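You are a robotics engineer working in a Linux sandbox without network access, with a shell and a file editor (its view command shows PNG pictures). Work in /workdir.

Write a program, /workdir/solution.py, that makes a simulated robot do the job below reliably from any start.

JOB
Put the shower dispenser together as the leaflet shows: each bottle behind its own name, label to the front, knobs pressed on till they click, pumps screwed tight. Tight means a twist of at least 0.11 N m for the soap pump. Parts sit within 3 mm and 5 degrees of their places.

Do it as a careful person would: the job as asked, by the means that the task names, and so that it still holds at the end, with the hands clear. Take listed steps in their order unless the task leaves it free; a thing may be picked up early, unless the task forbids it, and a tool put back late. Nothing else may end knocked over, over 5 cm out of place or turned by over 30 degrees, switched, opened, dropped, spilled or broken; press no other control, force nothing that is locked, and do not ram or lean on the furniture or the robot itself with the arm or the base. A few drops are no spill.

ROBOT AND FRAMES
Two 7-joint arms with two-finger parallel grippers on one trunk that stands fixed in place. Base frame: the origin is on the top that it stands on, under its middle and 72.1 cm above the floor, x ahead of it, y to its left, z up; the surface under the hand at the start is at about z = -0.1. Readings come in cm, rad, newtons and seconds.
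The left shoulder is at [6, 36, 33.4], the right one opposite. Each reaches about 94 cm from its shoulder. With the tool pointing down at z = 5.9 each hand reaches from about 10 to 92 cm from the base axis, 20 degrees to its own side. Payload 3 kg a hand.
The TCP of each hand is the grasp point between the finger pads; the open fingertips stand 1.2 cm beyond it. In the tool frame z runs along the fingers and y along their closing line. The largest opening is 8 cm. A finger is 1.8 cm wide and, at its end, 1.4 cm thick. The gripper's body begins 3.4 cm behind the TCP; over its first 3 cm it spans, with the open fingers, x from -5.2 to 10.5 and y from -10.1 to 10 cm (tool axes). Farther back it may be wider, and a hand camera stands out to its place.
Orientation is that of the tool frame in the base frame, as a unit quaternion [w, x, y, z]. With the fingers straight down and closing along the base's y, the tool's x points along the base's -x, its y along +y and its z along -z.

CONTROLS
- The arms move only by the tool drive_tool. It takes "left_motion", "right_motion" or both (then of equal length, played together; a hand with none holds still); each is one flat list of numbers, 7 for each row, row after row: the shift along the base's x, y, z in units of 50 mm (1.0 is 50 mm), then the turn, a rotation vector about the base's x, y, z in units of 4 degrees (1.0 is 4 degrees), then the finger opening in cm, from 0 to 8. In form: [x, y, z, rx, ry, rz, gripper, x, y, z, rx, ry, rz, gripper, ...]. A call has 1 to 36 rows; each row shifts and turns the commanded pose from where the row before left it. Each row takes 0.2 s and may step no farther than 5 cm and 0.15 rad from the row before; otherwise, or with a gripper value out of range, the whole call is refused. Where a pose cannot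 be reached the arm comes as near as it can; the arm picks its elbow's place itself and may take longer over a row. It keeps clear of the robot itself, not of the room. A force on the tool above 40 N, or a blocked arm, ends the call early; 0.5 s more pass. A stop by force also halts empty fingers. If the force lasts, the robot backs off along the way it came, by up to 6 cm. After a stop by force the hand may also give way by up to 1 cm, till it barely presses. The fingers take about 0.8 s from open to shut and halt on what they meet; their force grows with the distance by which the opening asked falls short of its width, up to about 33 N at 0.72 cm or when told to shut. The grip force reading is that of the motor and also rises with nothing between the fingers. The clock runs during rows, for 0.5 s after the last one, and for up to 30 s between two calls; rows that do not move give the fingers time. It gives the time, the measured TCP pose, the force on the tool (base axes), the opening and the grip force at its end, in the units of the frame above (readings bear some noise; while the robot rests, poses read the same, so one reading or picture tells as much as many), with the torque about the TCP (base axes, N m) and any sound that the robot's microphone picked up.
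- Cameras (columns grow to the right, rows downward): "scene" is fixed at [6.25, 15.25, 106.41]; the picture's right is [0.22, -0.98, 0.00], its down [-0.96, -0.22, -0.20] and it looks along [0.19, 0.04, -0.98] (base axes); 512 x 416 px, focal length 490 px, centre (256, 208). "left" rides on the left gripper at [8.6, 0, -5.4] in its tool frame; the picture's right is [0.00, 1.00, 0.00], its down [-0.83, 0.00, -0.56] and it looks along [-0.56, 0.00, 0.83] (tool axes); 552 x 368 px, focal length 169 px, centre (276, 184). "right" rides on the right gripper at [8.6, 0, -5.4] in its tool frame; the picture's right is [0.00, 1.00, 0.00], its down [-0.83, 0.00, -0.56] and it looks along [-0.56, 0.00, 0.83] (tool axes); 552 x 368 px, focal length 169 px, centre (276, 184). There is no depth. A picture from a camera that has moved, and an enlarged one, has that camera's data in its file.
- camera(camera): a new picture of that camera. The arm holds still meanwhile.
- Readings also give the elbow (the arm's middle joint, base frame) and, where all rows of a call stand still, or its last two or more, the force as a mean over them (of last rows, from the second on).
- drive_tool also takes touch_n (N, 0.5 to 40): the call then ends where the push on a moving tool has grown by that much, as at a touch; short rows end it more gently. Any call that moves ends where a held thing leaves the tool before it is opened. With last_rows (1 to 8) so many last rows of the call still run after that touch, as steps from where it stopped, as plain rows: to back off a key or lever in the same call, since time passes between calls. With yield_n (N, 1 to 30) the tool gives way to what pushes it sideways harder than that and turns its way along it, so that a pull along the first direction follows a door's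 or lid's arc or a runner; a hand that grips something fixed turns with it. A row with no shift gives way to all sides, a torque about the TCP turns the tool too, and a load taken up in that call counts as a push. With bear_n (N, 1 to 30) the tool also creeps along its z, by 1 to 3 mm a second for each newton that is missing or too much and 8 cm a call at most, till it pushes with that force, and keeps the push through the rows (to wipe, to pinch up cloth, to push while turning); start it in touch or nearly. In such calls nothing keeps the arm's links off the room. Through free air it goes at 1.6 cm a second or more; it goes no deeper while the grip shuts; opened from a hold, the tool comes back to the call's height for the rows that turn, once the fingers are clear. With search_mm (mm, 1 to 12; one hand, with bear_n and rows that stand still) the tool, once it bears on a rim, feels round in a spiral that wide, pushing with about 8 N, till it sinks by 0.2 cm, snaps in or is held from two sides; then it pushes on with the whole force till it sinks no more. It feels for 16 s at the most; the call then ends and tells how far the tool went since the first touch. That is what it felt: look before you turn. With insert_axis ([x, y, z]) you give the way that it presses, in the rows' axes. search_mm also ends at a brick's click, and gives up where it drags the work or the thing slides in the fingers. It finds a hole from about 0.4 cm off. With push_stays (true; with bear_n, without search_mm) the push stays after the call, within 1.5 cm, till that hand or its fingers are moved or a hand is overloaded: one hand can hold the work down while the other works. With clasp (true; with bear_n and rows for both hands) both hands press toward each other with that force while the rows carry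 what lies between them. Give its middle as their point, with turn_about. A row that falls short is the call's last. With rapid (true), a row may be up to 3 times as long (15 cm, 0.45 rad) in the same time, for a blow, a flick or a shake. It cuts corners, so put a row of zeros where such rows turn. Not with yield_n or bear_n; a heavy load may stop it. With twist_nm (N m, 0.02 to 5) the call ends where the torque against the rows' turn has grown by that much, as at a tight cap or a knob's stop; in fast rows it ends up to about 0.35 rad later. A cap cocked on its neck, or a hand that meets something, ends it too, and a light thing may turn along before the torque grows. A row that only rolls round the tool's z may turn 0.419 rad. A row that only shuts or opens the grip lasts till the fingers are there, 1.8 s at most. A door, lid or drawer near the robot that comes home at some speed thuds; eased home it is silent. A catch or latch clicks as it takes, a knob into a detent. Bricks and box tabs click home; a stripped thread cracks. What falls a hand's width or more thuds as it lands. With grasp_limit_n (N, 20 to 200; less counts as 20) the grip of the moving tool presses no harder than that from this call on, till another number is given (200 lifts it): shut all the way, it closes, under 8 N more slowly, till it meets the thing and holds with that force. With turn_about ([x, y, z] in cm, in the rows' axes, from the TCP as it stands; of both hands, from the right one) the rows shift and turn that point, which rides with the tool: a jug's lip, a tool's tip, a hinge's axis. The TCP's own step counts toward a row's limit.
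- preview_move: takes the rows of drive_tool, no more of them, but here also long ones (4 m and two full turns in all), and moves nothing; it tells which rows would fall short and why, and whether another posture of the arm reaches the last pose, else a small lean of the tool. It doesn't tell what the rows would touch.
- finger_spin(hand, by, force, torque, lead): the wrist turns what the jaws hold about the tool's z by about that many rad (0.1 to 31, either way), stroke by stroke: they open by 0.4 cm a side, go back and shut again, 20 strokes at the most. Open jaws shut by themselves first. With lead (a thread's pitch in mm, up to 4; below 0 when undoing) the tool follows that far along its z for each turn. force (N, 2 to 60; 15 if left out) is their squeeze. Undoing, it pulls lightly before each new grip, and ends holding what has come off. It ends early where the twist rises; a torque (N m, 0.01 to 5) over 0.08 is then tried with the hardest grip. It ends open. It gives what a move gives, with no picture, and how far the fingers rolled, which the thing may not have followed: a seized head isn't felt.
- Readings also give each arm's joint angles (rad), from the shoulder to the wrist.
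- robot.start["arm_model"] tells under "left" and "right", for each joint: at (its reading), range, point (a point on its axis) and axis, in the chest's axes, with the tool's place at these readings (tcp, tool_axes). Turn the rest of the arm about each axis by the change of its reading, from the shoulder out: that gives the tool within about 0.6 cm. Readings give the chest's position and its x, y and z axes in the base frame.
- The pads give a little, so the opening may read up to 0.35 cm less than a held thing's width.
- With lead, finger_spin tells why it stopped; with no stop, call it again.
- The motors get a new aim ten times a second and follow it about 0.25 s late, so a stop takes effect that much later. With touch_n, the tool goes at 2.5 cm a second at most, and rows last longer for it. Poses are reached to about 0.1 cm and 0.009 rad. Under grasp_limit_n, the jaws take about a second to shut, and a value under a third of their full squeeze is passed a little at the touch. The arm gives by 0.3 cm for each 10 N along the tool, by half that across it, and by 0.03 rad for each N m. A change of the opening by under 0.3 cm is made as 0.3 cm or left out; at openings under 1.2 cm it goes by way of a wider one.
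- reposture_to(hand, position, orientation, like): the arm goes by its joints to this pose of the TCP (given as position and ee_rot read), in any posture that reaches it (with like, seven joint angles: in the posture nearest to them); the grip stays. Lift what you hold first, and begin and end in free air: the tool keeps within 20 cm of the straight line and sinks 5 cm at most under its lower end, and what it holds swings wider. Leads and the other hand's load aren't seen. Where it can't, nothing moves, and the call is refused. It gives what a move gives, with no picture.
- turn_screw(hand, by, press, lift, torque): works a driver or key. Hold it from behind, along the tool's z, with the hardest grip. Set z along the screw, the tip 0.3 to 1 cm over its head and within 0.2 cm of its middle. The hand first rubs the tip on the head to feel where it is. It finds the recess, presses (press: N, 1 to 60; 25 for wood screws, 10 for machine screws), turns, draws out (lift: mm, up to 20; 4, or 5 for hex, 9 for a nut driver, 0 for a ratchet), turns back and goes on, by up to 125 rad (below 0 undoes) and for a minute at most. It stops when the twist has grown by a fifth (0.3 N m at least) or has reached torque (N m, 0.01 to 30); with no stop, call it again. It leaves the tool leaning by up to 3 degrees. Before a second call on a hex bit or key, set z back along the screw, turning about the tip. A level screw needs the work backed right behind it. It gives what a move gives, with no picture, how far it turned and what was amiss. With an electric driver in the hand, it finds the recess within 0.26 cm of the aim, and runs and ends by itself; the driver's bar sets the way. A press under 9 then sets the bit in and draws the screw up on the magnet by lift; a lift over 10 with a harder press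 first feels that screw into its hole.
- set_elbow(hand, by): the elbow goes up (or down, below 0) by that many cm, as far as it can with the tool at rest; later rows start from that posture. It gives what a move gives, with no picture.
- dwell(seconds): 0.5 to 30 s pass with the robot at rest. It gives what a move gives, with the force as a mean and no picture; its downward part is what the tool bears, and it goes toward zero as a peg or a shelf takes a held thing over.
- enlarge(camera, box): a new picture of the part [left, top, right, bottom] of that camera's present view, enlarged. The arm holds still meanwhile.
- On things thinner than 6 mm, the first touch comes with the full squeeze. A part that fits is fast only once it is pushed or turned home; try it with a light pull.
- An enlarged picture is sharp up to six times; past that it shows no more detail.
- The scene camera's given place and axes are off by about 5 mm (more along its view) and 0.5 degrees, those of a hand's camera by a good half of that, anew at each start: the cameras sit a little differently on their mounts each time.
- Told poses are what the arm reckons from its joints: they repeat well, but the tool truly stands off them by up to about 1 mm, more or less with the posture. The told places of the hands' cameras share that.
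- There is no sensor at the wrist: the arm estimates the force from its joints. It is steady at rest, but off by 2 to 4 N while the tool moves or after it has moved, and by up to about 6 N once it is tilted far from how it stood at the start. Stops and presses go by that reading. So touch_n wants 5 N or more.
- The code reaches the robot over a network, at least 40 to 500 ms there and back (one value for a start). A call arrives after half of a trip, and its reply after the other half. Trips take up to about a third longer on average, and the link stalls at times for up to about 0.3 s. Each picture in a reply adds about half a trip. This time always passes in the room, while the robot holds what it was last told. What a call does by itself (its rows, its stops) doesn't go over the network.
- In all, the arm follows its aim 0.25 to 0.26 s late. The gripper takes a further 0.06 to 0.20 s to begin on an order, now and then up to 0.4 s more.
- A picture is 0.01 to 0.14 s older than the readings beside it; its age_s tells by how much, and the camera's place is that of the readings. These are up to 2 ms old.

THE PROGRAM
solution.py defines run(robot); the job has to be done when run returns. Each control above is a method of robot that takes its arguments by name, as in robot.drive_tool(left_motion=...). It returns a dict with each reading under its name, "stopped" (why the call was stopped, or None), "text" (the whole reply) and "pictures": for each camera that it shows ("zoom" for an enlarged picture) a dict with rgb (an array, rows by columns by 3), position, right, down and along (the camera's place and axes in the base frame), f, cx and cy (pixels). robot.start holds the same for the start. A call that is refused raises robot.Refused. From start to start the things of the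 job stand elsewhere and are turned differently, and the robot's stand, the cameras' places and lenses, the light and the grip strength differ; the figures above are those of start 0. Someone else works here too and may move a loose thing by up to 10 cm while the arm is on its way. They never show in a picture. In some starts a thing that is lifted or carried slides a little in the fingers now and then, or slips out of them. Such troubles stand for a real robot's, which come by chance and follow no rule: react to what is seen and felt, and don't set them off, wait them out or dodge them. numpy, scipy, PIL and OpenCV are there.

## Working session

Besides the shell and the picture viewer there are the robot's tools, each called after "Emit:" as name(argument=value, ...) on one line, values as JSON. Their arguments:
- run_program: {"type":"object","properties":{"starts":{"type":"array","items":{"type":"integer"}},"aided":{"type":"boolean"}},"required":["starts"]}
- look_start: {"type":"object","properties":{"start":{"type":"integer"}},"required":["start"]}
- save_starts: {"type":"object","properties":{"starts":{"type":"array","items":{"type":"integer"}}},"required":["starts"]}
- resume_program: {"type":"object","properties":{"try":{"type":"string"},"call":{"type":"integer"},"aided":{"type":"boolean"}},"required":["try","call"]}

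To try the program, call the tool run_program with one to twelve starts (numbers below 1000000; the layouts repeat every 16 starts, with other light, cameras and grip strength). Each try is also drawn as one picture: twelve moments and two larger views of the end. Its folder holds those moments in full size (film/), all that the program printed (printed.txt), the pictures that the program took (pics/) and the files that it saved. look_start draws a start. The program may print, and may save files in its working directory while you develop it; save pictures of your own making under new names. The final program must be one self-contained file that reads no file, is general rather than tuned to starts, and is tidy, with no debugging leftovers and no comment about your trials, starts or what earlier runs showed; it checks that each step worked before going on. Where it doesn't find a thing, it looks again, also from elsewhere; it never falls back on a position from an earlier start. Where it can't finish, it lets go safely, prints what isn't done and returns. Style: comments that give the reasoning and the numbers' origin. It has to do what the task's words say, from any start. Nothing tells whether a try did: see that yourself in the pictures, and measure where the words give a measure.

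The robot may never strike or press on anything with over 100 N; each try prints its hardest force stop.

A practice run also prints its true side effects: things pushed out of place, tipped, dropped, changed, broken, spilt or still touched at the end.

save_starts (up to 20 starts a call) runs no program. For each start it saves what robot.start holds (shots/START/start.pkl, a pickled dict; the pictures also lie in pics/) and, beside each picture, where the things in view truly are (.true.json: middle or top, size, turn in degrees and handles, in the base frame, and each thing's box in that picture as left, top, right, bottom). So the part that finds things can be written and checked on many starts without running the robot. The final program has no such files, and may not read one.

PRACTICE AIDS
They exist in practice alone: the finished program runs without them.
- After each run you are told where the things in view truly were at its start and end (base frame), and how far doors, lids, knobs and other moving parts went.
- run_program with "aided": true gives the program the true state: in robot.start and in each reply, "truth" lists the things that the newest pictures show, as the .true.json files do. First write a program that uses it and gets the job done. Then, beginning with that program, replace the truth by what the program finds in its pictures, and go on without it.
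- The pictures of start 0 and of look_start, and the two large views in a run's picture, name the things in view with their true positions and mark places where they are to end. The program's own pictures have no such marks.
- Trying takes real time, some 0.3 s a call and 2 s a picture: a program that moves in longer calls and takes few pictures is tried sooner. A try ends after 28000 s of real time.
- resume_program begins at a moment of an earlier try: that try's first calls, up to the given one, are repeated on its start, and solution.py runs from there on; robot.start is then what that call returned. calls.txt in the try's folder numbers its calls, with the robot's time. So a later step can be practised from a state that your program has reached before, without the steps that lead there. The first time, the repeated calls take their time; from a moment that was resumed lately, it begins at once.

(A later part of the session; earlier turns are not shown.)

```bash
cd /workdir && cat src/45_room.py src/50_find.py src/55_kit.py
```

```text
# ---------------------------------------------------------------------------
# What is in the way
# ---------------------------------------------------------------------------

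# Balls (link, x, y, z, radius) that cover an arm of this make, from its shoulder, all joints at zero.
ARM_BALLS = np.array([
    (0, 0, -7.5, 0, 6), (0, 0, -2, 0, 6.5), (1, 0, 2, 0, 6.5), (1, 0, 7.5, 0, 6), (1, 0, 3, 7, 6.5),
    (1, 0, 0, 13, 6.2), (1, 0, 0, 18, 6), (2, 0, 0, 22, 6), (2, 3, 2, 27, 6), (2, 8.2, 6, 31.6, 5.6),
    (2, 8.2, 2, 31.6, 5.8), (3, 8.2, -2, 31.6, 5.8), (3, 8.2, -6, 31.6, 5.6), (3, 2, -1, 37, 6),
    (3, 0, 0, 42, 6), (4, 0, 0, 48, 6), (4, 0, 4.5, 52, 5), (4, 0, 8, 57, 3.6), (4, 0, 9, 62, 3.6),
    (4, 0, 8, 70, 5.4), (4, 0, 3, 70, 5.4), (5, 0, -1, 70, 5.4), (5, -8.8, 0, 65.5, 5.2),
    (5, -8.8, 0, 71, 4.9), (6, -8.8, 0, 75.8, 4.6)])
# The same for the hand (x, y, z, radius in the tool frame): the body's underside, its bulk, the plug on
# its back, the camera with its strut, and the wrist's rim with its side grip and cable.
HAND_BALLS = np.array(
    [(x, y, -4.7, 1.3) for x in (-1, 1) for y in np.linspace(-8.9, 8.9, 11)]
    + [(0, y, z, 2.4) for y in np.linspace(-7.9, 7.9, 7) for z in (-6.5, -8.9)]
    + [(-4.1, y, z, 1.2) for y in (-0.8, 0.8) for z in (-5.3, -6.4, -7.5)]
    + [(9.3, y, -6.3, 1.7) for y in (-0.5, 0.5)] + [(6.6, 0, -7.7, 1.3), (4, 0, -9, 1.4)]
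    + [(3 * np.cos(a), 3 * np.sin(a), -12.2, 1.6) for a in rad(np.arange(0, 360, 36))]
    + [(x, -6.8, -12.7, 2.1) for x in (-1.7, 1.7)] + [(0, 8.5, -11.5, 2)])
HAND_HULL = np.array([(0, y, -7, 4.5) for y in (-6.5, 0, 6.5)] + [(8, 0, -6.5, 3.5), (0, -5, -12, 4.5)]
                     + [(0, y, -1.5, 3.5) for y in (-3, 3)])
FINGER_BALLS = np.array([(x, y, z, 0.45) for x in (-0.62, 0.62) for y in (0.45, 0.95) for z in (0.75, 0)]
                        + [(x, y, z, 0.7) for x in (-0.45, 0.45) for y, z in ((1.3, -1), (1.9, -1.9), (2.1, -2.9))])
# The robot's own fixed parts: the arms' feet and first links, and the scene camera's foot and boom.
FOOT = Shape([rounded(11.4, 9.5, 7, [(0, 0), (0, 5)]) - (4.1, 0, 0),
              rounded(10, 7.2, 7, [(0, 0), (0, 14)]) - (3.3, 0, 0), lathe([(6.2, 0), (6.2, 37)])], 9)
PLATE = Shape([box(-17, 9.5, -10.5, 10.5, -0.5, 0)], 30)
STAND = Shape([lathe([(6, 0), (6, 6)]), box(-12, 5, -3.5, 3.5, 0, 12.5)], 9)
BOOM = Shape([lathe([(2.6, 0), (2.6, 100)])], 50)
BOOM_POSE = shift(-0.8, 0, 8) @ spin(y=rad(-12))


class Blocks:
    """Shapes as round-cornered blocks, for measuring distances."""

    def __init__(self, placed):
        rows = []
        for shape, pose in placed:
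            for solid in shape.solids:
                middle, half = (solid.max(0) + solid.min(0)) / 2, np.ptp(solid, axis=0) / 2
                radius = (half[:2].sum() - np.abs(solid - middle)[:, :2].sum(1).max()) / (2 - np.sqrt(2))
                rows.append((inverse(pose @ frame(middle)), half, min(radius, *half[:2]), apply(pose, solid)))
        self.rows = [(back, half, radius, spots.min(0), spots.max(0)) for back, half, radius, spots in rows]

    def gap(self, centres, radii, far=6.0):
        """For each posture (first axis) the least gap between its balls and the blocks, up to far."""
        gaps = np.full(centres.shape[:2], far)
        reach = np.broadcast_to(radii, gaps.shape)
        x, y, z = np.ascontiguousarray(centres.transpose(2, 0, 1))
        wide = reach + far
        for back, half, radius, low, high in self.rows:
            near = (z - wide < high[2]) & (y - wide < high[1]) & (y + wide > low[1]) \
                & (x - wide < high[0]) & (x + wide > low[0])
            if near.any():
                out = np.abs(apply(back, centres[near])) - half + (radius, radius, 0)
                side = np.hypot(*np.maximum(out[:, :2], 0).T) + np.minimum(out[:, :2].max(1), 0) - radius
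                distance = np.hypot(np.maximum(side, 0), np.maximum(out[:, 2], 0)) \
                    + np.minimum(np.maximum(side, out[:, 2]), 0)
                gaps[near] = np.minimum(gaps[near], distance - reach[near])
        return gaps.min(1)


def carried(poses, balls):
    """Centres and radii of balls that ride on each of the poses."""
    return balls[:, :3] @ poses[:, :3, :3].transpose(0, 2, 1) + poses[:, None, :3, 3], balls[:, 3]


def finger_balls(opening):
    one = FINGER_BALLS + (0, opening / 2, 0, 0)
    return np.vstack([one, one * (1, -1, 1, 1)])


def ball_gap(one, other):
    distances = np.linalg.norm(one[0][:, :, None] - other[0][:, None], axis=3)
    return (distances - one[1][:, None] - other[1]).min((1, 2))


class Room:
    """The table, the walls at three of its edges, and the things on it."""

    def __init__(self, things):
        self.things = things
        self.level = 0.0            # the top's height
        self.cruise = 28.0          # travel stays above this: anything might stand lower down, unseen or moved
        self.table, self.width = None, None

    def wall_gap(self, centres, radii):
        local = apply(inverse(self.table), centres)
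        return (np.minimum(-local[..., 0], self.width / 2 - np.abs(local[..., 1])) - radii).min(-1)

    def is_over_table(self, point, inset=0.0):
        x, y, _ = apply(inverse(self.table), point)
        return inset < -x < TABLE_DEEP - inset and abs(y) < self.width / 2 - inset

    def placed(self, but=()):
        return [(thing.shape, thing.pose) for thing in self.things if thing.pose is not None and thing not in but]

    def blocks(self, but=(), extra=()):
        # The leaflet leans back; an upright block round it would claim the air above it.
        return Blocks([(LEAFLET_SHEET, pose @ LEAFLET_LEAN) if shape is LEAFLET else (shape, pose)
                       for shape, pose in [*self.placed(but), *extra]])


# ---------------------------------------------------------------------------
# Finding things by colour and outline
# ---------------------------------------------------------------------------

# Hues as (log red/green, log green/blue). Taken against the wooden top they hardly change with
# the light or the camera.
WOOD_HUE = np.array([0.34, 0.44])
HUES = {"wood": (0, 0), "grey": (-0.27, -0.33), "teal": (-0.85, -0.33), "pink": (0.22, -0.45), "orange": (0.3, 0.12)}
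BOTTLE_NAMES = {"teal": "shampoo", "pink": "conditioner", "orange": "body wash"}     # plates and bottles match
TABLE_WIDE, TABLE_DEEP = 152, 83


class Colours:
    """How much each pixel of a picture looks like wood, a bottle, a pale part or a dark one (0 to 1)."""

    def __init__(self, rgb):
        logs = np.log(cv2.GaussianBlur(rgb.astype(np.float32), (0, 0), 0.8) + 4)
        light, hue = logs.mean(2), logs[..., :2] - logs[..., 1:]
        wood_hue, wood_light = WOOD_HUE, np.median(light)
        for within in (0.17, 0.08):
            wood = np.linalg.norm(hue[::3, ::3] - wood_hue, axis=2) < within
            if wood.mean() > 0.03:
                wood_hue, wood_light = np.median(hue[::3, ::3][wood], 0), np.median(light[::3, ::3][wood])
        away = np.array([np.sum((hue - np.float32(wood_hue + h)) ** 2, 2) for h in HUES.values()])
        odds = np.exp((away.min(0) - away) / 0.02)
        self.maps = dict(zip(HUES, odds / odds.sum(0)))
        light = light - wood_light
        self.maps["pale"] = self.maps["grey"] * np.clip((light + 0.4) / 0.3, 0, 1)
        # Near black the hue is mostly noise and reflection.
        self.maps["dark"] = np.maximum(self.maps["grey"] * np.clip((0.2 - light) / 0.3, 0, 1),
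                                       np.clip((-0.8 - light) / 0.3, 0, 1))
        self.maps["print"] = 1 - self.maps["wood"]

    def __getitem__(self, name):
        return self.maps[name]


class Thing:
    """Something on the table. pose is None as long as it isn't known where it is."""

    def __init__(self, name, shape, colour, rests, period=2 * np.pi):
        self.name, self.shape, self.colour = name, shape, colour
        self.rests = rests          # the ways it can lie on the table, the usual one first
        self.period = period        # the turn about its z after which its outline is the same
        self.pose = None
        self.bearers = []           # things that it stands in or on, which don't hide it

    @property
    def middle(self):
        return apply(self.pose, self.shape.middle)

    def corners(self):
        return apply(self.pose, self.shape.corners)


def outline(shape, to_pixels, size):
    """The shape's filled outline, as far as it has the part's colour."""
    mask = np.zeros(size, np.uint8)
    for index, solid in enumerate(shape.solids[:4] if shape is PUMP else shape.solids):
        corners = np.clip(to_pixels(solid) * 8, -1e5, 1e5).round().astype(np.int32)
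        is_hole = shape is BAR and index > 0
        cv2.fillConvexPoly(mask, cv2.convexHull(corners), int(not is_hole), shift=3)
    return mask


def rim_around(mask, width):
    width = max(2, int(round(width)))
    grown = cv2.dilate(mask, cv2.getStructuringElement(cv2.MORPH_ELLIPSE, (2 * width + 1,) * 2))
    return grown - mask


def covered(view, placed):
    """The pixels that these (shape, pose) pairs take up, with a little to spare."""
    mask = np.zeros(view.rgb.shape[:2], np.uint8)
    for shape, pose in placed:
        to_camera = inverse(view.pose) @ pose
        for solid in shape.solids:
            points = apply(to_camera, solid)
            front, behind = points[points[:, 2] >= 1], points[points[:, 2] < 1]
            if len(front):
                cuts = behind[:, None] + (front - behind[:, None]) \
                    * ((1 - behind[:, None, 2:]) / (front[:, 2:] - behind[:, None, 2:]))
                pixels = view.pixels(np.vstack([front, cuts.reshape(-1, 3)]))
                cv2.fillConvexPoly(mask, cv2.convexHull(np.clip(pixels, -3e4, 3e4).round().astype(np.int32)), 1)
    return cv2.dilate(mask, np.ones((5, 5), np.uint8)) > 0


def robot_pixels(view, fixed, balls):
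    """The pixels that show the robot itself."""
    own = [(PALM, view.tool), *view.fingers()] if view.opening is not None else []
    mask = covered(view, fixed + own).astype(np.uint8)
    for centre, radius in zip(apply(inverse(view.pose), balls[0]), balls[1]):
        if centre[2] > radius + 2:
            # Off the picture's middle a ball's image is drawn out.
            size = (radius + 0.7) * view.f * np.linalg.norm(centre) / centre[2] ** 2
            cv2.circle(mask, tuple(int(v) for v in view.pixels(centre)), int(size), 1, -1)
    return mask > 0


def likeness(view, thing, pose, hidden):
    """The thing's colour inside its outline less that around it, and the share of it that is in sight."""
    middle = apply(inverse(view.pose) @ pose, thing.shape.middle)
    corners = view.project(apply(pose, thing.shape.corners))
    if middle[2] < 2:
        return 0.0, 0.0
    width = 0.5 * view.f / middle[2]
    low = np.maximum(corners.min(0) - width - 3, -view.size)
    high = np.minimum(corners.max(0) + width + 3, 2 * view.size)
    if np.any(high - low < 3):
        return 0.0, 0.0
    step = max(1.0, width / 4)
    grid = np.dstack(np.meshgrid(np.arange(low[0], high[0], step), np.arange(low[1], high[1], step)))
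    inside = outline(thing.shape, lambda solid: (view.project(apply(pose, solid)) - low) / step, grid.shape[:2])
    seen = view.contains(grid, 0) & (sample(hidden.astype(np.uint8), grid) == 0)
    colour = sample(view.colours[thing.colour], grid)
    within, around = colour[(inside > 0) & seen], colour[(rim_around(inside, width / step) > 0) & seen]
    if len(within) < 6:
        return 0.0, 0.0
    return float(within.mean() - around.sum() / (len(around) + 1)), len(within) / inside.sum()


def search_view(view, thing, rest, level, hidden, headings=None):
    """(score, pose) wherever the thing's outline, lying this way on the table, matches its colour."""
    shape = thing.shape
    body = apply(rest, np.vstack(shape.solids[:4]) if shape is PUMP else shape.corners)
    z = level + (0 if shape in (CADDY, LEAFLET) else (body[:, 2].min() + body[:, 2].max()) / 2)
    size = np.linalg.norm(body[:, :2], axis=1).max()
    cell = float(np.clip(size / 22, 0.2, 1.0))
    if headings is None:
        period = thing.period if tilt(rest) < 0.1 else 2 * np.pi
        headings = np.linspace(0, period, int(np.ceil(period * (4 + size / 3))) or 1, endpoint=False)
    colour = np.where(hidden, np.float32(0.4), view.colours[thing.colour])
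    marked = cv2.morphologyEx((colour > 0.6).astype(np.uint8), cv2.MORPH_OPEN, np.ones((3, 3), np.uint8))
    spots = view.on_level(np.argwhere(marked)[::2, ::-1], z)
    eye = view.pose[:3, 3]
    spots = spots[np.linalg.norm(spots - eye, axis=1) < 2.6 * (eye[2] - z)]
    # The outline changes with the direction of sight, so it is drawn anew for each tile of the table.
    tile = max(8, size)
    tiles, counts = np.unique(np.round(spots[:, :2] / tile), axis=0, return_counts=True)
    found = []
    for x, y in tiles[counts >= 3] * tile:
        def flatten(points):
            return ((eye + (points - eye) * (z - eye[2]) / np.minimum(points[:, 2:] - eye[2], -3))[:, :2]
                    - (x, y)) / cell

        poses = [shift(x, y, level) @ spin(z=angle) @ rest for angle in headings]
        half = int(min(max(np.abs(flatten(apply(pose @ inverse(rest), body))).max() for pose in poses) + 5, 70))
        reach = int(tile / 2 / cell) + 2
        steps = np.arange(-half - reach, half + reach + 1) * cell
        pixels = view.project(np.stack(np.broadcast_arrays(x + steps, y + steps[:, None], z), 2))
        patch = np.where(view.contains(pixels, 0), sample(colour, pixels), np.float32(0.4))
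        scores = []
        for pose in poses:
            inside = outline(shape, lambda solid: flatten(apply(pose, solid)) + half, (2 * half + 1,) * 2)
            around = rim_around(inside, 0.7 / cell)
            pattern = np.float32(inside / max(inside.sum(), 1) - around / max(around.sum(), 1))
            scores.append(cv2.matchTemplate(patch, pattern, cv2.TM_CCORR))
        best, which = np.max(scores, 0), np.argmax(scores, 0)
        for row, column in np.argwhere((best == ndimage.maximum_filter(best, 11)) & (best > 0.3)):
            if 0 < row < 2 * reach and 0 < column < 2 * reach:
                found.append((best[row, column],
                              shift((column - reach) * cell, (row - reach) * cell) @ poses[which[row, column]]))
    return sorted(found, key=lambda entry: -entry[0])


def find_table(views):
    """The table's pose (origin in the middle of its far edge, x into the wall there) and its width."""
    span = np.arange(-150, 150.0)
    evidence = np.zeros((2, len(span), len(span)), np.float32)
    for view in views:
        pixels = view.project(np.stack(np.broadcast_arrays(span[:, None], span, 0), 2))
        seen = view.contains(pixels) & (sample(view.robot.astype(np.uint8), pixels) == 0)
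        evidence = np.maximum(evidence, [seen * sample(view.colours["wood"], pixels), seen])
    wood = ndimage.binary_opening(evidence[0] > 0.6, iterations=2).astype(np.float32)
    vote = np.float32(wood - 0.7 * evidence[1] * (1 - wood))
    trials = []
    for degrees in np.arange(-80, 80.1, 0.5):
        matrix = cv2.getRotationMatrix2D((150, 150), -degrees, 1)
        totals = [cv2.integral(cv2.warpAffine(layer, matrix, wood.shape)) for layer in (wood, vote)]
        # Sums over everything short of a far edge (rows) and between two side edges (columns).
        woods, votes = (total[:, TABLE_WIDE:] - total[:, :-TABLE_WIDE] for total in totals)
        # The floor is wooden too, so wood may go on at the near edge, but not into the walls.
        score = votes[TABLE_DEEP:] - votes[:-TABLE_DEEP] + 1.5 * (woods[TABLE_DEEP:] - wood.sum())
        trials.append((score.max(), degrees, *np.unravel_index(score.argmax(), score.shape)))
    _, degrees, near, right = max(trials)
    turned = cv2.warpAffine(vote, cv2.getRotationMatrix2D((150, 150), -degrees, 1), wood.shape)
    strips = turned[near:near + TABLE_DEEP, right:right + TABLE_WIDE].sum(0)
    # Each side edge is drawn in over the last strips that aren't clearly wood.
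    right, left = right + np.sum(strips[:4] <= 0), right + TABLE_WIDE - np.sum(strips[-4:] <= 0)
    middle = np.array([near + TABLE_DEEP, (left + right) / 2]) + span[0] - 0.5
    return spin(z=rad(degrees)) @ shift(*middle), left - right


# ---------------------------------------------------------------------------
# The kit: how each part is held and where it belongs
# ---------------------------------------------------------------------------

def pointing_down(yaw, pitch=0.0):
    """Tool axes with the fingers down. The hand camera looks along the heading yaw; pitch lowers its gaze."""
    return spin(z=yaw) @ spin(y=np.pi + pitch)


ALL_ROUND = rad(np.arange(0, 360, 30))
HALF_TURNS = (0, np.pi)
# A hand may lean about its closing line, which helps near an arm's foot and beside tall things.
LEANS = (0, 0.3, -0.3, 0.6, -0.6)
FINE_LEANS = (*LEANS, 0.15, -0.15, 0.45, -0.45, 0.8, -0.8)


def holds_at(places, yaws, leans=LEANS):
    """(cost, tool pose in the part's frame) for each (x, y, z, cost) place of the grasp point."""
    return [(cost + 3 * abs(lean), shift(x, y, z) @ pointing_down(yaw, lean))
            for x, y, z, cost in places for yaw in yaws for lean in leans]


class Part(Thing):
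    """A thing that goes into the dispenser."""

    def __init__(self, name, shape, colour, rests, period, width, holds, seats, entry):
        super().__init__(name, shape, colour, rests, period)
        self.width = width          # between the fingers
        self.holds = holds
        self.seats = seats          # poses in the caddy's frame, all equally right
        self.entry = entry          # how far above its seat it can first touch something
        self.seat = None            # its pose in the caddy's frame, once it is in there
        self.facing = shape is not BOTTLE   # whether it is known which side is its front


class Kit:
    def __init__(self):
        upright = [np.eye(4)]
        self.leaflet = Thing("leaflet", LEAFLET, "print", upright)
        self.caddy = Thing("caddy", CADDY, "dark", upright)
        self.rack = Thing("rack", RACK, "wood", upright)
        # No finger fits between the seated dish and the wall behind it, so it is pinched by its front rim,
        # with the fingertips 0.25 cm above the caddy's lip.
        self.dish = Part("drip dish", DISH, "pale", upright, np.pi, 0.3,
                         holds_at([(x, y, 1.95, abs(x) / 5) for x in (0, 3.5, -3.5, 7, -7) for y in (1.85, -1.85)],
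                                  HALF_TURNS, FINE_LEANS),
                         [shift(0, DISH_Y, FLOOR) @ spin(z=yaw) for yaw in HALF_TURNS], 3.5)
        # By the neck, so that the hand may face any way. The name plates will give the seats.
        self.bottles = [Part(f"{name} bottle", BOTTLE, colour, upright, np.pi / 2, 2.4,
                             holds_at([(0, 0, 10.7, 0)], ALL_ROUND), [], 4.2) for colour, name in BOTTLE_NAMES.items()]
        # The fingertips stay above its underside, which comes to lie on the bottles.
        self.bar = Part("locking bar", BAR, "pale", [shift(z=BAR_REST), np.eye(4)], np.pi, 4.0,
                        holds_at([(x, 0, 1.33, abs(x) / 2) for x in (0, 1.5, -1.5, 5.3, -5.3)], HALF_TURNS, FINE_LEANS),
                        [shift(0, ROW_Y, SHOULDER) @ spin(z=yaw) for yaw in HALF_TURNS], 2.9)
        self.knobs = [Part("knob", KNOB, "pale", upright, 0, 1.9,
                           holds_at([(0, 0, 1.5, 0)], rad(np.arange(0, 360, 10)), FINE_LEANS),
                           [shift(x, ROW_Y, SHOULDER + BAR_THICK) @ spin(z=yaw) for yaw in ALL_ROUND], 1.6)
                      for x in (-POST_X, POST_X)]
        self.pumps = [Part("pump", PUMP, "dark", [shift(z=RACK_HIGH)], 2 * np.pi, 3.2,
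                           holds_at([(0, 0, 1.7, 0)], rad([-30, 0, 30, 150, 180, 210])),
                           [shift(x, ROW_Y, FLOOR + BOTTLE_HIGH - 1) @ spin(z=yaw) for yaw in ALL_ROUND], TUBE + 1)
                      for x in (-PITCH, 0, PITCH)]
        self.parts = [self.dish, *self.bottles, self.bar, *self.knobs, *self.pumps]     # in the leaflet's order
        self.things = [self.leaflet, self.caddy, self.rack, *self.parts]

    def move_caddy(self, pose):
        self.caddy.pose = pose
        for part in self.parts:
            if part.seat is not None:
                part.pose = pose @ part.seat
```

```bash
cd /workdir && cat src/60_body.py
```

```text
# ---------------------------------------------------------------------------
# Moving
# ---------------------------------------------------------------------------

class Trouble(Exception):
    """A step did not work out. The job then looks again and repeats it."""


class NoWay(Trouble):
    """A move cannot be made; nothing has been touched."""


def other_than(hand):
    return HANDS[hand == "left"]


def between(one, other, share):
    twist = turn_vector(other[:3, :3] @ one[:3, :3].T)
    return frame(one[:3, 3] + share * (other[:3, 3] - one[:3, 3]), turn(share * twist) @ one[:3, :3])


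def load_balls(shape, grip):
    """Balls over a held part's surface, in the tool frame."""
    points = np.unique(np.round(shape.points / 1.5), axis=0, return_index=True)[1]
    return np.c_[apply(grip, shape.points[points]), np.full(len(points), 0.3)]


class Body:
    """The robot, with its latest readings. It knows the room and keeps the arms clear of it."""

    WALL_GAP = 2.5          # the walls are known to about 1.5 cm
    TRAVEL_GAP = 2.5        # between a travelling hand, or its load, and other things
    ARM_GAP = 9.0           # between the two arms: reposture_to wants about 8 cm ...
    NEAR_GAP = 4.5          # ... and drive_tool about 4

    def __init__(self, robot, room):
        self.robot, self.room = robot, room
        self.readings = dict(robot.start)
        self.arms = {hand: Arm(robot.start, hand) for hand in HANDS}
        self.asked = {hand: 8.0 for hand in HANDS}      # the opening that each hand was last told
        self.load = {hand: None for hand in HANDS}      # (thing, its pose in the tool frame)
        self.trail = {hand: [] for hand in HANDS}       # tool poses that lead back to travelling height
        self.fixed = [(STAND, np.eye(4)), (BOOM, BOOM_POSE)] \
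            + [(FOOT, shift(*arm.shoulder[:2])) for arm in self.arms.values()]
        self.fixed_blocks = Blocks(self.fixed)
        self.feet = {hand: Blocks([foot]) for hand, foot in zip(HANDS, self.fixed[2:])}
        self.random = np.random.default_rng(0)
        self.still = True

    def call(self, control, **arguments):
        try:
            reply = getattr(self.robot, control)(**arguments)
        except self.robot.Refused as refusal:
            raise NoWay(f"{control} was refused: {refusal}") from None
        self.readings.update(reply)
        self.still = control == "dwell"
        return reply

    def settle(self):
        """The arm creeps on by about half a millimetre after a move."""
        if not self.still:
            self.call("dwell", seconds=0.5)

    def joints(self, hand):
        return np.array(self.readings[f"{hand}_joint angles"], float)

    def opening(self, hand):
        return self.readings[f"{hand}_gripper_width"]

    def force(self, hand):
        return np.array(self.readings[f"{hand}_ft_force"], float)

    def tool(self, hand):
        axes = Rotation.from_quat(np.roll(self.readings[f"{hand}_ee_rot"], -1)).as_matrix()
        return frame(self.readings[f"{hand}_position"], axes)

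    def balls(self, hand, joints=None):
        """Arm and hand together, for each posture."""
        joints = self.joints(hand) if joints is None else joints
        arm = self.arms[hand]
        parts = arm.balls(joints), carried(arm.tool_pose(joints), HAND_HULL)
        return np.hstack([part[0] for part in parts]), np.hstack([part[1] for part in parts])

    # -- clearance ----------------------------------------------------------

    def tool_gap(self, poses, balls, blocks, floor=0.0):
        """Gap between balls that ride on the tool and the table or the things on it."""
        centres, radii = carried(poses, balls)
        above = (centres[..., 2] - radii).min(1) - self.room.level - floor
        return np.minimum(np.minimum(above, blocks.gap(centres, radii)), self.fixed_blocks.gap(centres, radii))

    def travel_slack(self, poses, balls, blocks):
        return self.tool_gap(poses, balls, blocks, self.room.cruise) - self.TRAVEL_GAP

    def arm_slack(self, hand, joints, blocks, travelling):
        """How much more room than needed the arm has from walls, things and the robot's own parts."""
        arm = self.arms[hand]
        centres, radii = self.balls(hand, joints)
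        links = np.r_[arm.ball_links, np.full(len(HAND_HULL), 7)]

        def of(first, last):
            chosen = (links >= first) & (links <= last)
            return centres[:, chosen], radii[chosen]

        outer = of(2, 6)
        body = carried(arm.tool_pose(joints), HAND_BALLS)
        foot = self.feet[other_than(hand)]
        return np.min([self.room.wall_gap(*of(2, 7)) - self.WALL_GAP,
                       (outer[0][..., 2] - outer[1]).min(1) - travelling * self.room.cruise - 2,
                       blocks.gap(*of(2, 5)) - 1.5, blocks.gap(*of(6, 6)) - 0.3,
                       self.fixed_blocks.gap(*outer) - 1.5, self.fixed_blocks.gap(*body) - 1.2,
                       foot.gap(*outer, 13.0) - (self.ARM_GAP + 1 if travelling else self.NEAR_GAP),
                       foot.gap(*body, 8.0) - travelling * self.NEAR_GAP,
                       ball_gap(of(0, 1), of(5, 6)) - 1, ball_gap(of(0, 3), body) - 1.5], 0)

    def travel_balls(self, hand):
        balls = [HAND_BALLS, finger_balls(self.opening(hand))]
        if self.load[hand]:
            balls.append(load_balls(self.load[hand][0].shape, self.load[hand][1]))
        return np.vstack(balls)

    def surroundings(self, *but):
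        return self.room.blocks([*but, *(load[0] for load in self.load.values() if load)])

    # -- choosing postures ----------------------------------------------------

    def strain(self, hand, joints, slack):
        return self.arms[hand].awkwardness(joints) + 0.25 * np.maximum(3 - slack, 0) ** 2

    def follow(self, hand, lines, blocks, travelling=True):
        """The best postures along each line of tool poses: (costs, joints). No way costs infinity."""
        arm, lines = self.arms[hand], np.array(lines)
        costs, chosen = np.full(len(lines), np.inf), np.zeros(lines.shape[:2] + (7,))
        if not len(lines):
            return costs, chosen
        seeds = [np.vstack([self.joints(hand), arm.seeds(line[0], 0 if travelling else 10, self.random)])
                 for line in lines]
        owner = np.repeat(np.arange(len(lines)), len(seeds[0]))
        path, cost = np.vstack(seeds)[:, None], np.zeros(len(owner))
        for k in range(lines.shape[1]):
            joints, good = arm.solve(lines[owner, k], path[:, -1])
            if k:
                good &= np.abs(joints - path[:, -1])[:, :6].max(1) < 0.7
            if not good.any():
                return costs, chosen
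            slack = np.full(len(good), -1.0)
            slack[good] = self.arm_slack(hand, joints[good], blocks, travelling)
            cost = np.maximum(cost, self.strain(hand, joints, slack))
            good = slack > 0
            path, cost, owner = np.hstack([path, joints[:, None]])[good], cost[good], owner[good]
            if not good.any():
                return costs, chosen
        cost += 0.1 * np.abs(path[:, -1] - self.joints(hand)).max(1)
        for k in np.argsort(-cost):
            costs[owner[k]], chosen[owner[k]] = cost[k], path[k, 1:]
        return costs, chosen

    def dips(self, hand, goals, height, opening, blocks):
        """Like follow, for going straight up by height from each tool pose among the things."""
        costs, chosen = np.full(len(goals), np.inf), np.zeros((len(goals), 2, 7))
        ups = np.linspace(0, height, 2 + int(height / 2))
        poses = np.array([shift(z=up) @ goal for goal in goals for up in ups])
        body, fingers = (self.tool_gap(poses, balls, blocks).reshape(len(goals), -1).min(1)
                         for balls in (HAND_BALLS, finger_balls(opening)))
        free = (body > 0.5) & (fingers > 0)
        costs[free], chosen[free] = self.follow(hand, poses.reshape(len(goals), -1, 4, 4)[free][:, [0, -1]], blocks, False)
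        return costs + np.maximum(1.8 - body, 0), chosen

    def way_out(self, hand, joints, balls, blocks, load, load_blocks):
        """Postures, joined by straight tool moves, from one among the things to one fit for travel; or None."""
        arm, ways, count = self.arms[hand], [(0.0, [joints])], 150
        both = np.vstack([balls, load])

        def gaps(poses):
            return np.minimum(self.tool_gap(poses, balls, blocks), self.tool_gap(poses, load, load_blocks))

        least = min(0.8, gaps(arm.tool_pose(joints))[0] - 0.1)
        # Straight up if that is roomy; else random legs, each round going on from the best ends so far.
        for tries in (1, count, count, count):
            parents = self.random.integers(len(ways), size=tries)
            now, cost = np.array([ways[k][1][-1] for k in parents]), np.array([ways[k][0] for k in parents])
            starts = arm.tool_pose(now)
            wild = self.random.uniform(0, 1, (tries, 1)) * (np.arange(tries)[:, None] > 0)
            moves, twists = wild * self.random.normal(0, 8, (tries, 3)), wild * self.random.normal(0, 0.3, (tries, 3))
            centres, radii = carried(starts, both)
            short = self.room.level + self.room.cruise + self.TRAVEL_GAP - (centres[..., 2] - radii).min(1)
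            moves[:, 2] = (np.maximum(short, 0) + 2.5) * np.where(np.arange(tries) % 3 == 2, 1 - wild[:, 0], 1 + wild[:, 0] / 4)
            cost += 0.03 * np.linalg.norm(moves, axis=1) + 0.5 * np.linalg.norm(twists, axis=1)
            alive = np.arange(tries)
            for share in np.linspace(0.1, 1, 10):
                poses = starts[alive]
                poses[:, :3, :3] = Rotation.from_rotvec(share * twists[alive]).as_matrix() @ poses[:, :3, :3]
                poses[:, :3, 3] += share * moves[alive]
                moved, good = arm.solve(poses, now[alive], rounds=12)
                slack, gap = self.arm_slack(hand, moved, blocks, False), gaps(poses)
                good &= (np.abs(moved - now[alive]).max(1) < 0.3) & (slack > 0) & (gap > least)
                now[alive] = moved
                cost[alive] += 0.1 * (self.strain(hand, moved, slack) + 2 * np.maximum(2 - gap, 0))
                alive = alive[good]
                if not len(alive):
                    break
            else:
                slack = np.minimum(self.arm_slack(hand, now[alive], blocks, True),
                                   self.travel_slack(arm.tool_pose(now[alive]), both, blocks))
                if slack.max() > 0:
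                    k = min(alive[slack > 0], key=lambda k: cost[k] + 0.5 * arm.awkwardness(now[k]))
                    return ways[parents[k]][1] + [now[k]]
                best = alive[np.argsort(cost[alive] - 0.3 * slack)[:8]]
                ways = ways[:1] + [(cost[k], ways[parents[k]][1] + [now[k]]) for k in best]
        return None

    def can_glide(self, hand, poses):
        """Ask the robot itself whether it can go through these poses, since its own limits are what counts."""
        rows = []
        for here, there in zip([self.tool(hand), *poses], poses):
            leg = np.r_[(there[:3, 3] - here[:3, 3]) / 5, np.degrees(turn_vector(there[:3, :3] @ here[:3, :3].T)) / 4]
            rows += [*(leg / 4).tolist(), self.asked[hand]] * 4
        text = self.robot.preview_move(**{f"{hand}_motion": rows})["text"]
        if "fall short" in text: print('   preview', text[:260]) #DEV
        return "fall short" not in text

    def route(self, hand, goal, past_other=True):
        """Postures from here to the goal, such that even joint moves between them are clear; else None."""
        arm, start = self.arms[hand], self.joints(hand)
        blocks, balls = self.surroundings(), self.travel_balls(hand)
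        other = self.balls(other_than(hand))
        ends = arm.tool_pose([start, goal])
        # An open bottle should not lean more on its way than it does at either end.
        upright = self.load[hand][1][:3, 2] if self.load[hand] else None

        def slacks(joints):
            poses = arm.tool_pose(joints)
            rows = [self.arm_slack(hand, joints, blocks, True), self.travel_slack(poses, balls, blocks)]
            if past_other:
                rows += [ball_gap(self.balls(hand, joints), other) - self.ARM_GAP,
                         ball_gap(carried(poses, balls[len(HAND_BALLS):]), other) - self.NEAR_GAP]
            if upright is not None:
                rows.append((20 - np.degrees(np.arccos(np.clip(poses[:, 2, :3] @ upright, -1, 1)))) / 10)
            return np.array(rows)

        least = np.minimum(slacks(np.array([start, goal])).min(1, keepdims=True) - 0.4, 0)

        def clear(one, other):
            steps = np.linspace(one, other, 3 + int(np.abs(other - one).max() / 0.04))
            tips = arm.tool_pose(steps)[:, :3, 3]
            # reposture_to itself allows the tool 20 cm off the straight line and 5 cm under its ends.
            straight = np.linalg.norm(tips - np.linspace(tips[0], tips[-1], len(tips)), axis=1).max() < 15
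            return straight and tips[:, 2].min() > min(tips[[0, -1], 2]) - 3 and np.all(slacks(steps) >= least)

        if clear(start, goal):
            return [goal]
        nodes, known = np.array([start, goal]), {(0, 1): False}
        for spread in (4, 12, 20, 30):
            shares = np.r_[0, 0, 1, 1, self.random.uniform(0, 1, 40)]
            poses = [shift(*self.random.normal(0, spread, 2) * (0 < share < 1), self.random.uniform(2, 10 + spread))
                     @ between(*ends, share) for share in shares]
            seeds = start + shares[:, None] * (goal - start)
            for pose, seeded in zip(poses, arm.tool_pose(seeds)):
                # Turn about the vertical the way the joints do, which need not be the short way.
                gap = seeded[:2, :3] @ pose[:2, :3].T
                pose[:3, :3] = turn(UP * np.arctan2(gap[1, 0] - gap[0, 1], np.trace(gap))) @ pose[:3, :3]
            seeds = np.clip(seeds + self.random.normal(0, spread / 50, seeds.shape), arm.low + 0.1, arm.high - 0.1)
            joints = np.vstack([arm.solve(np.array(poses), seeds, spare=0.1)[0], seeds[:2 * (spread - 4)]])
            nodes = np.vstack([nodes, joints[np.all(slacks(joints) > 0.3, 0)]])
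            lengths = 1 + np.linalg.norm(nodes[:, None] - nodes, axis=2) + 0.2 * arm.awkwardness(nodes)
            for _ in range(150):
                for (i, j), good in known.items():
                    if not good:
                        lengths[i, j] = lengths[j, i] = np.inf
                before = dijkstra(lengths, indices=1, return_predecessors=True)[1]
                if before[0] < 0:
                    break
                order = [0]
                while order[-1] != 1:
                    order.append(before[order[-1]])
                legs = [tuple(sorted(leg)) for leg in zip(order, order[1:])]
                for leg in legs:
                    if leg not in known:
                        known[leg] = clear(*nodes[list(leg)])
                if all(known[leg] for leg in legs):
                    return list(nodes[order[1:]])
        return None

    # -- moves ----------------------------------------------------------------

    def swing(self, hand, route):
        for joints in route:
            pose = self.arms[hand].tool_pose(joints)[0]
            reply = self.call("reposture_to", hand=hand, position=pose[:3, 3].tolist(), like=joints.tolist(),
                              orientation=np.roll(Rotation.from_matrix(pose[:3, :3]).as_quat(), 1).tolist())
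            if reply["stopped"]:
                raise Trouble(reply["stopped"])

    def make_way(self, hand, passing, working):
        """Take the other arm away if it is near postures that this one will travel through or work in."""
        idle = other_than(hand)
        centres, radii = self.balls(hand, np.array([*passing, *working]))
        margins = np.array([self.ARM_GAP] * len(passing) + [self.NEAR_GAP] * len(working))
        swept = centres.reshape(1, -1, 3), (margins[:, None] + radii).ravel()
        now = ball_gap(self.balls(idle), swept)[0]
        if now > 2:
            return
        foot = shift(*self.arms[idle].shoulder[:2])
        spots = [[foot @ spin(z=bearing) @ shift(out, 0, high) @ pointing_down(0)]
                 for bearing in rad(np.arange(-100, 101, 20)) for out in (32, 42, 52) for high in (34, 48)]
        costs, joints = self.follow(idle, spots, self.surroundings())
        gaps = np.array([ball_gap(self.balls(idle, posture), swept)[0] for posture in joints[:, 0]])
        costs = np.where(gaps > now + 0.5, costs - 0.3 * np.minimum(gaps, 16) - 2 * np.minimum(gaps, 2), np.inf)
        for k in np.argsort(costs)[:6]:
            route = np.isfinite(costs[k]) and self.route(idle, joints[k, 0])
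            if route:
                self.swing(idle, route)
                return

    def travel(self, hand, goal, then=()):
        """Go through free air to a posture. then: postures that will follow, which need room too."""
        for either in HANDS:
            self.rise(either)
        route = self.route(hand, goal, past_other=False)
        if route:
            legs = zip([self.joints(hand)] + route, route)
            self.make_way(hand, [joints for leg in legs for joints in np.linspace(*leg, 10)], then)
            route = self.route(hand, goal)
        if not route:
            raise NoWay(f"no clear way for the {hand} arm")
        self.swing(hand, route)

    def descend(self, hand, poses):
        """Go in among the things, slowly enough to stop at a touch, and remember the way back."""
        for pose in poses:
            self.trail[hand].append(self.tool(hand))
            self.glide(hand, pose, touch_n=12.0)
        self.trail[hand].append(self.tool(hand))

    def rise(self, hand):
        """Go back the way the hand came, then straight up until hand and load are fit for travel."""
        trail = self.trail[hand]
        if trail and trail[-1][2, 3] > self.tool(hand)[2, 3] + 0.2:
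            self.step(hand, UP * (trail[-1][2, 3] - self.tool(hand)[2, 3]), speed=5.0)
        while trail:
            pose = trail.pop()
            if apart(pose, self.tool(hand)) > 0.5 or angle_between(pose, self.tool(hand)) > 0.05:
                self.step_to(hand, pose)
        arm, here, joints = self.arms[hand], self.tool(hand), [self.joints(hand)]
        poses = np.array([shift(z=up) @ here for up in range(25)])
        slack = self.travel_slack(poses, self.travel_balls(hand), self.surroundings())
        if slack[0] >= -0.5:
            return
        top = 0
        for up in range(1, int(np.argmax(slack >= min(0, slack.max() - 0.1))) + 1):
            joints, good = arm.solve(poses[up], joints, spare=0.01)
            if not good[0]:
                break
            top = up
        if top:
            self.step_to(hand, poses[top])

    def step(self, hand, move=(0, 0, 0), twist=(0, 0, 0), speed=12.0, rate=0.6, wait=0, **options):
        """Shift (cm) and turn (rad) the tool evenly, at speed cm/s or rate rad/s; then wait some rows."""
        count = int(np.ceil(max(np.linalg.norm(move) / speed, np.linalg.norm(twist) / rate, 0.1) / 0.2))
        count = min(count, 36 - wait)
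        row = [*np.divide(move, 5 * count), *np.degrees(twist) / (4 * count), self.asked[hand]]
        rows = row * count + [0, 0, 0, 0, 0, 0, self.asked[hand]] * wait
        return self.call("drive_tool", **{f"{hand}_motion": [float(v) for v in rows]}, **options)

    def step_to(self, hand, goal, **options):
        here = self.tool(hand)
        return self.step(hand, goal[:3, 3] - here[:3, 3], turn_vector(goal[:3, :3] @ here[:3, :3].T), **options)

    def glide(self, hand, goal, **options):
        """A straight move that should meet nothing."""
        reply = self.step_to(hand, goal, **options)
        if reply["stopped"]:
            raise Trouble(reply["stopped"])
        if apart(self.tool(hand), goal) > 1.0:
            raise Trouble(f"the {hand} hand fell short of its goal")

    def glide_exactly(self, hand, goal):
        """One move ends up to a millimetre off; small further ones bring that under 0.3 mm."""
        for _ in range(3):
            self.glide(hand, goal, wait=2)
            if apart(self.tool(hand), goal) < 0.04 and angle_between(self.tool(hand), goal) < 0.004:
                break

    def set_opening(self, hand, width, **options):
        self.asked[hand] = float(np.clip(width, 0, 8))
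        return self.step(hand, **options)
```

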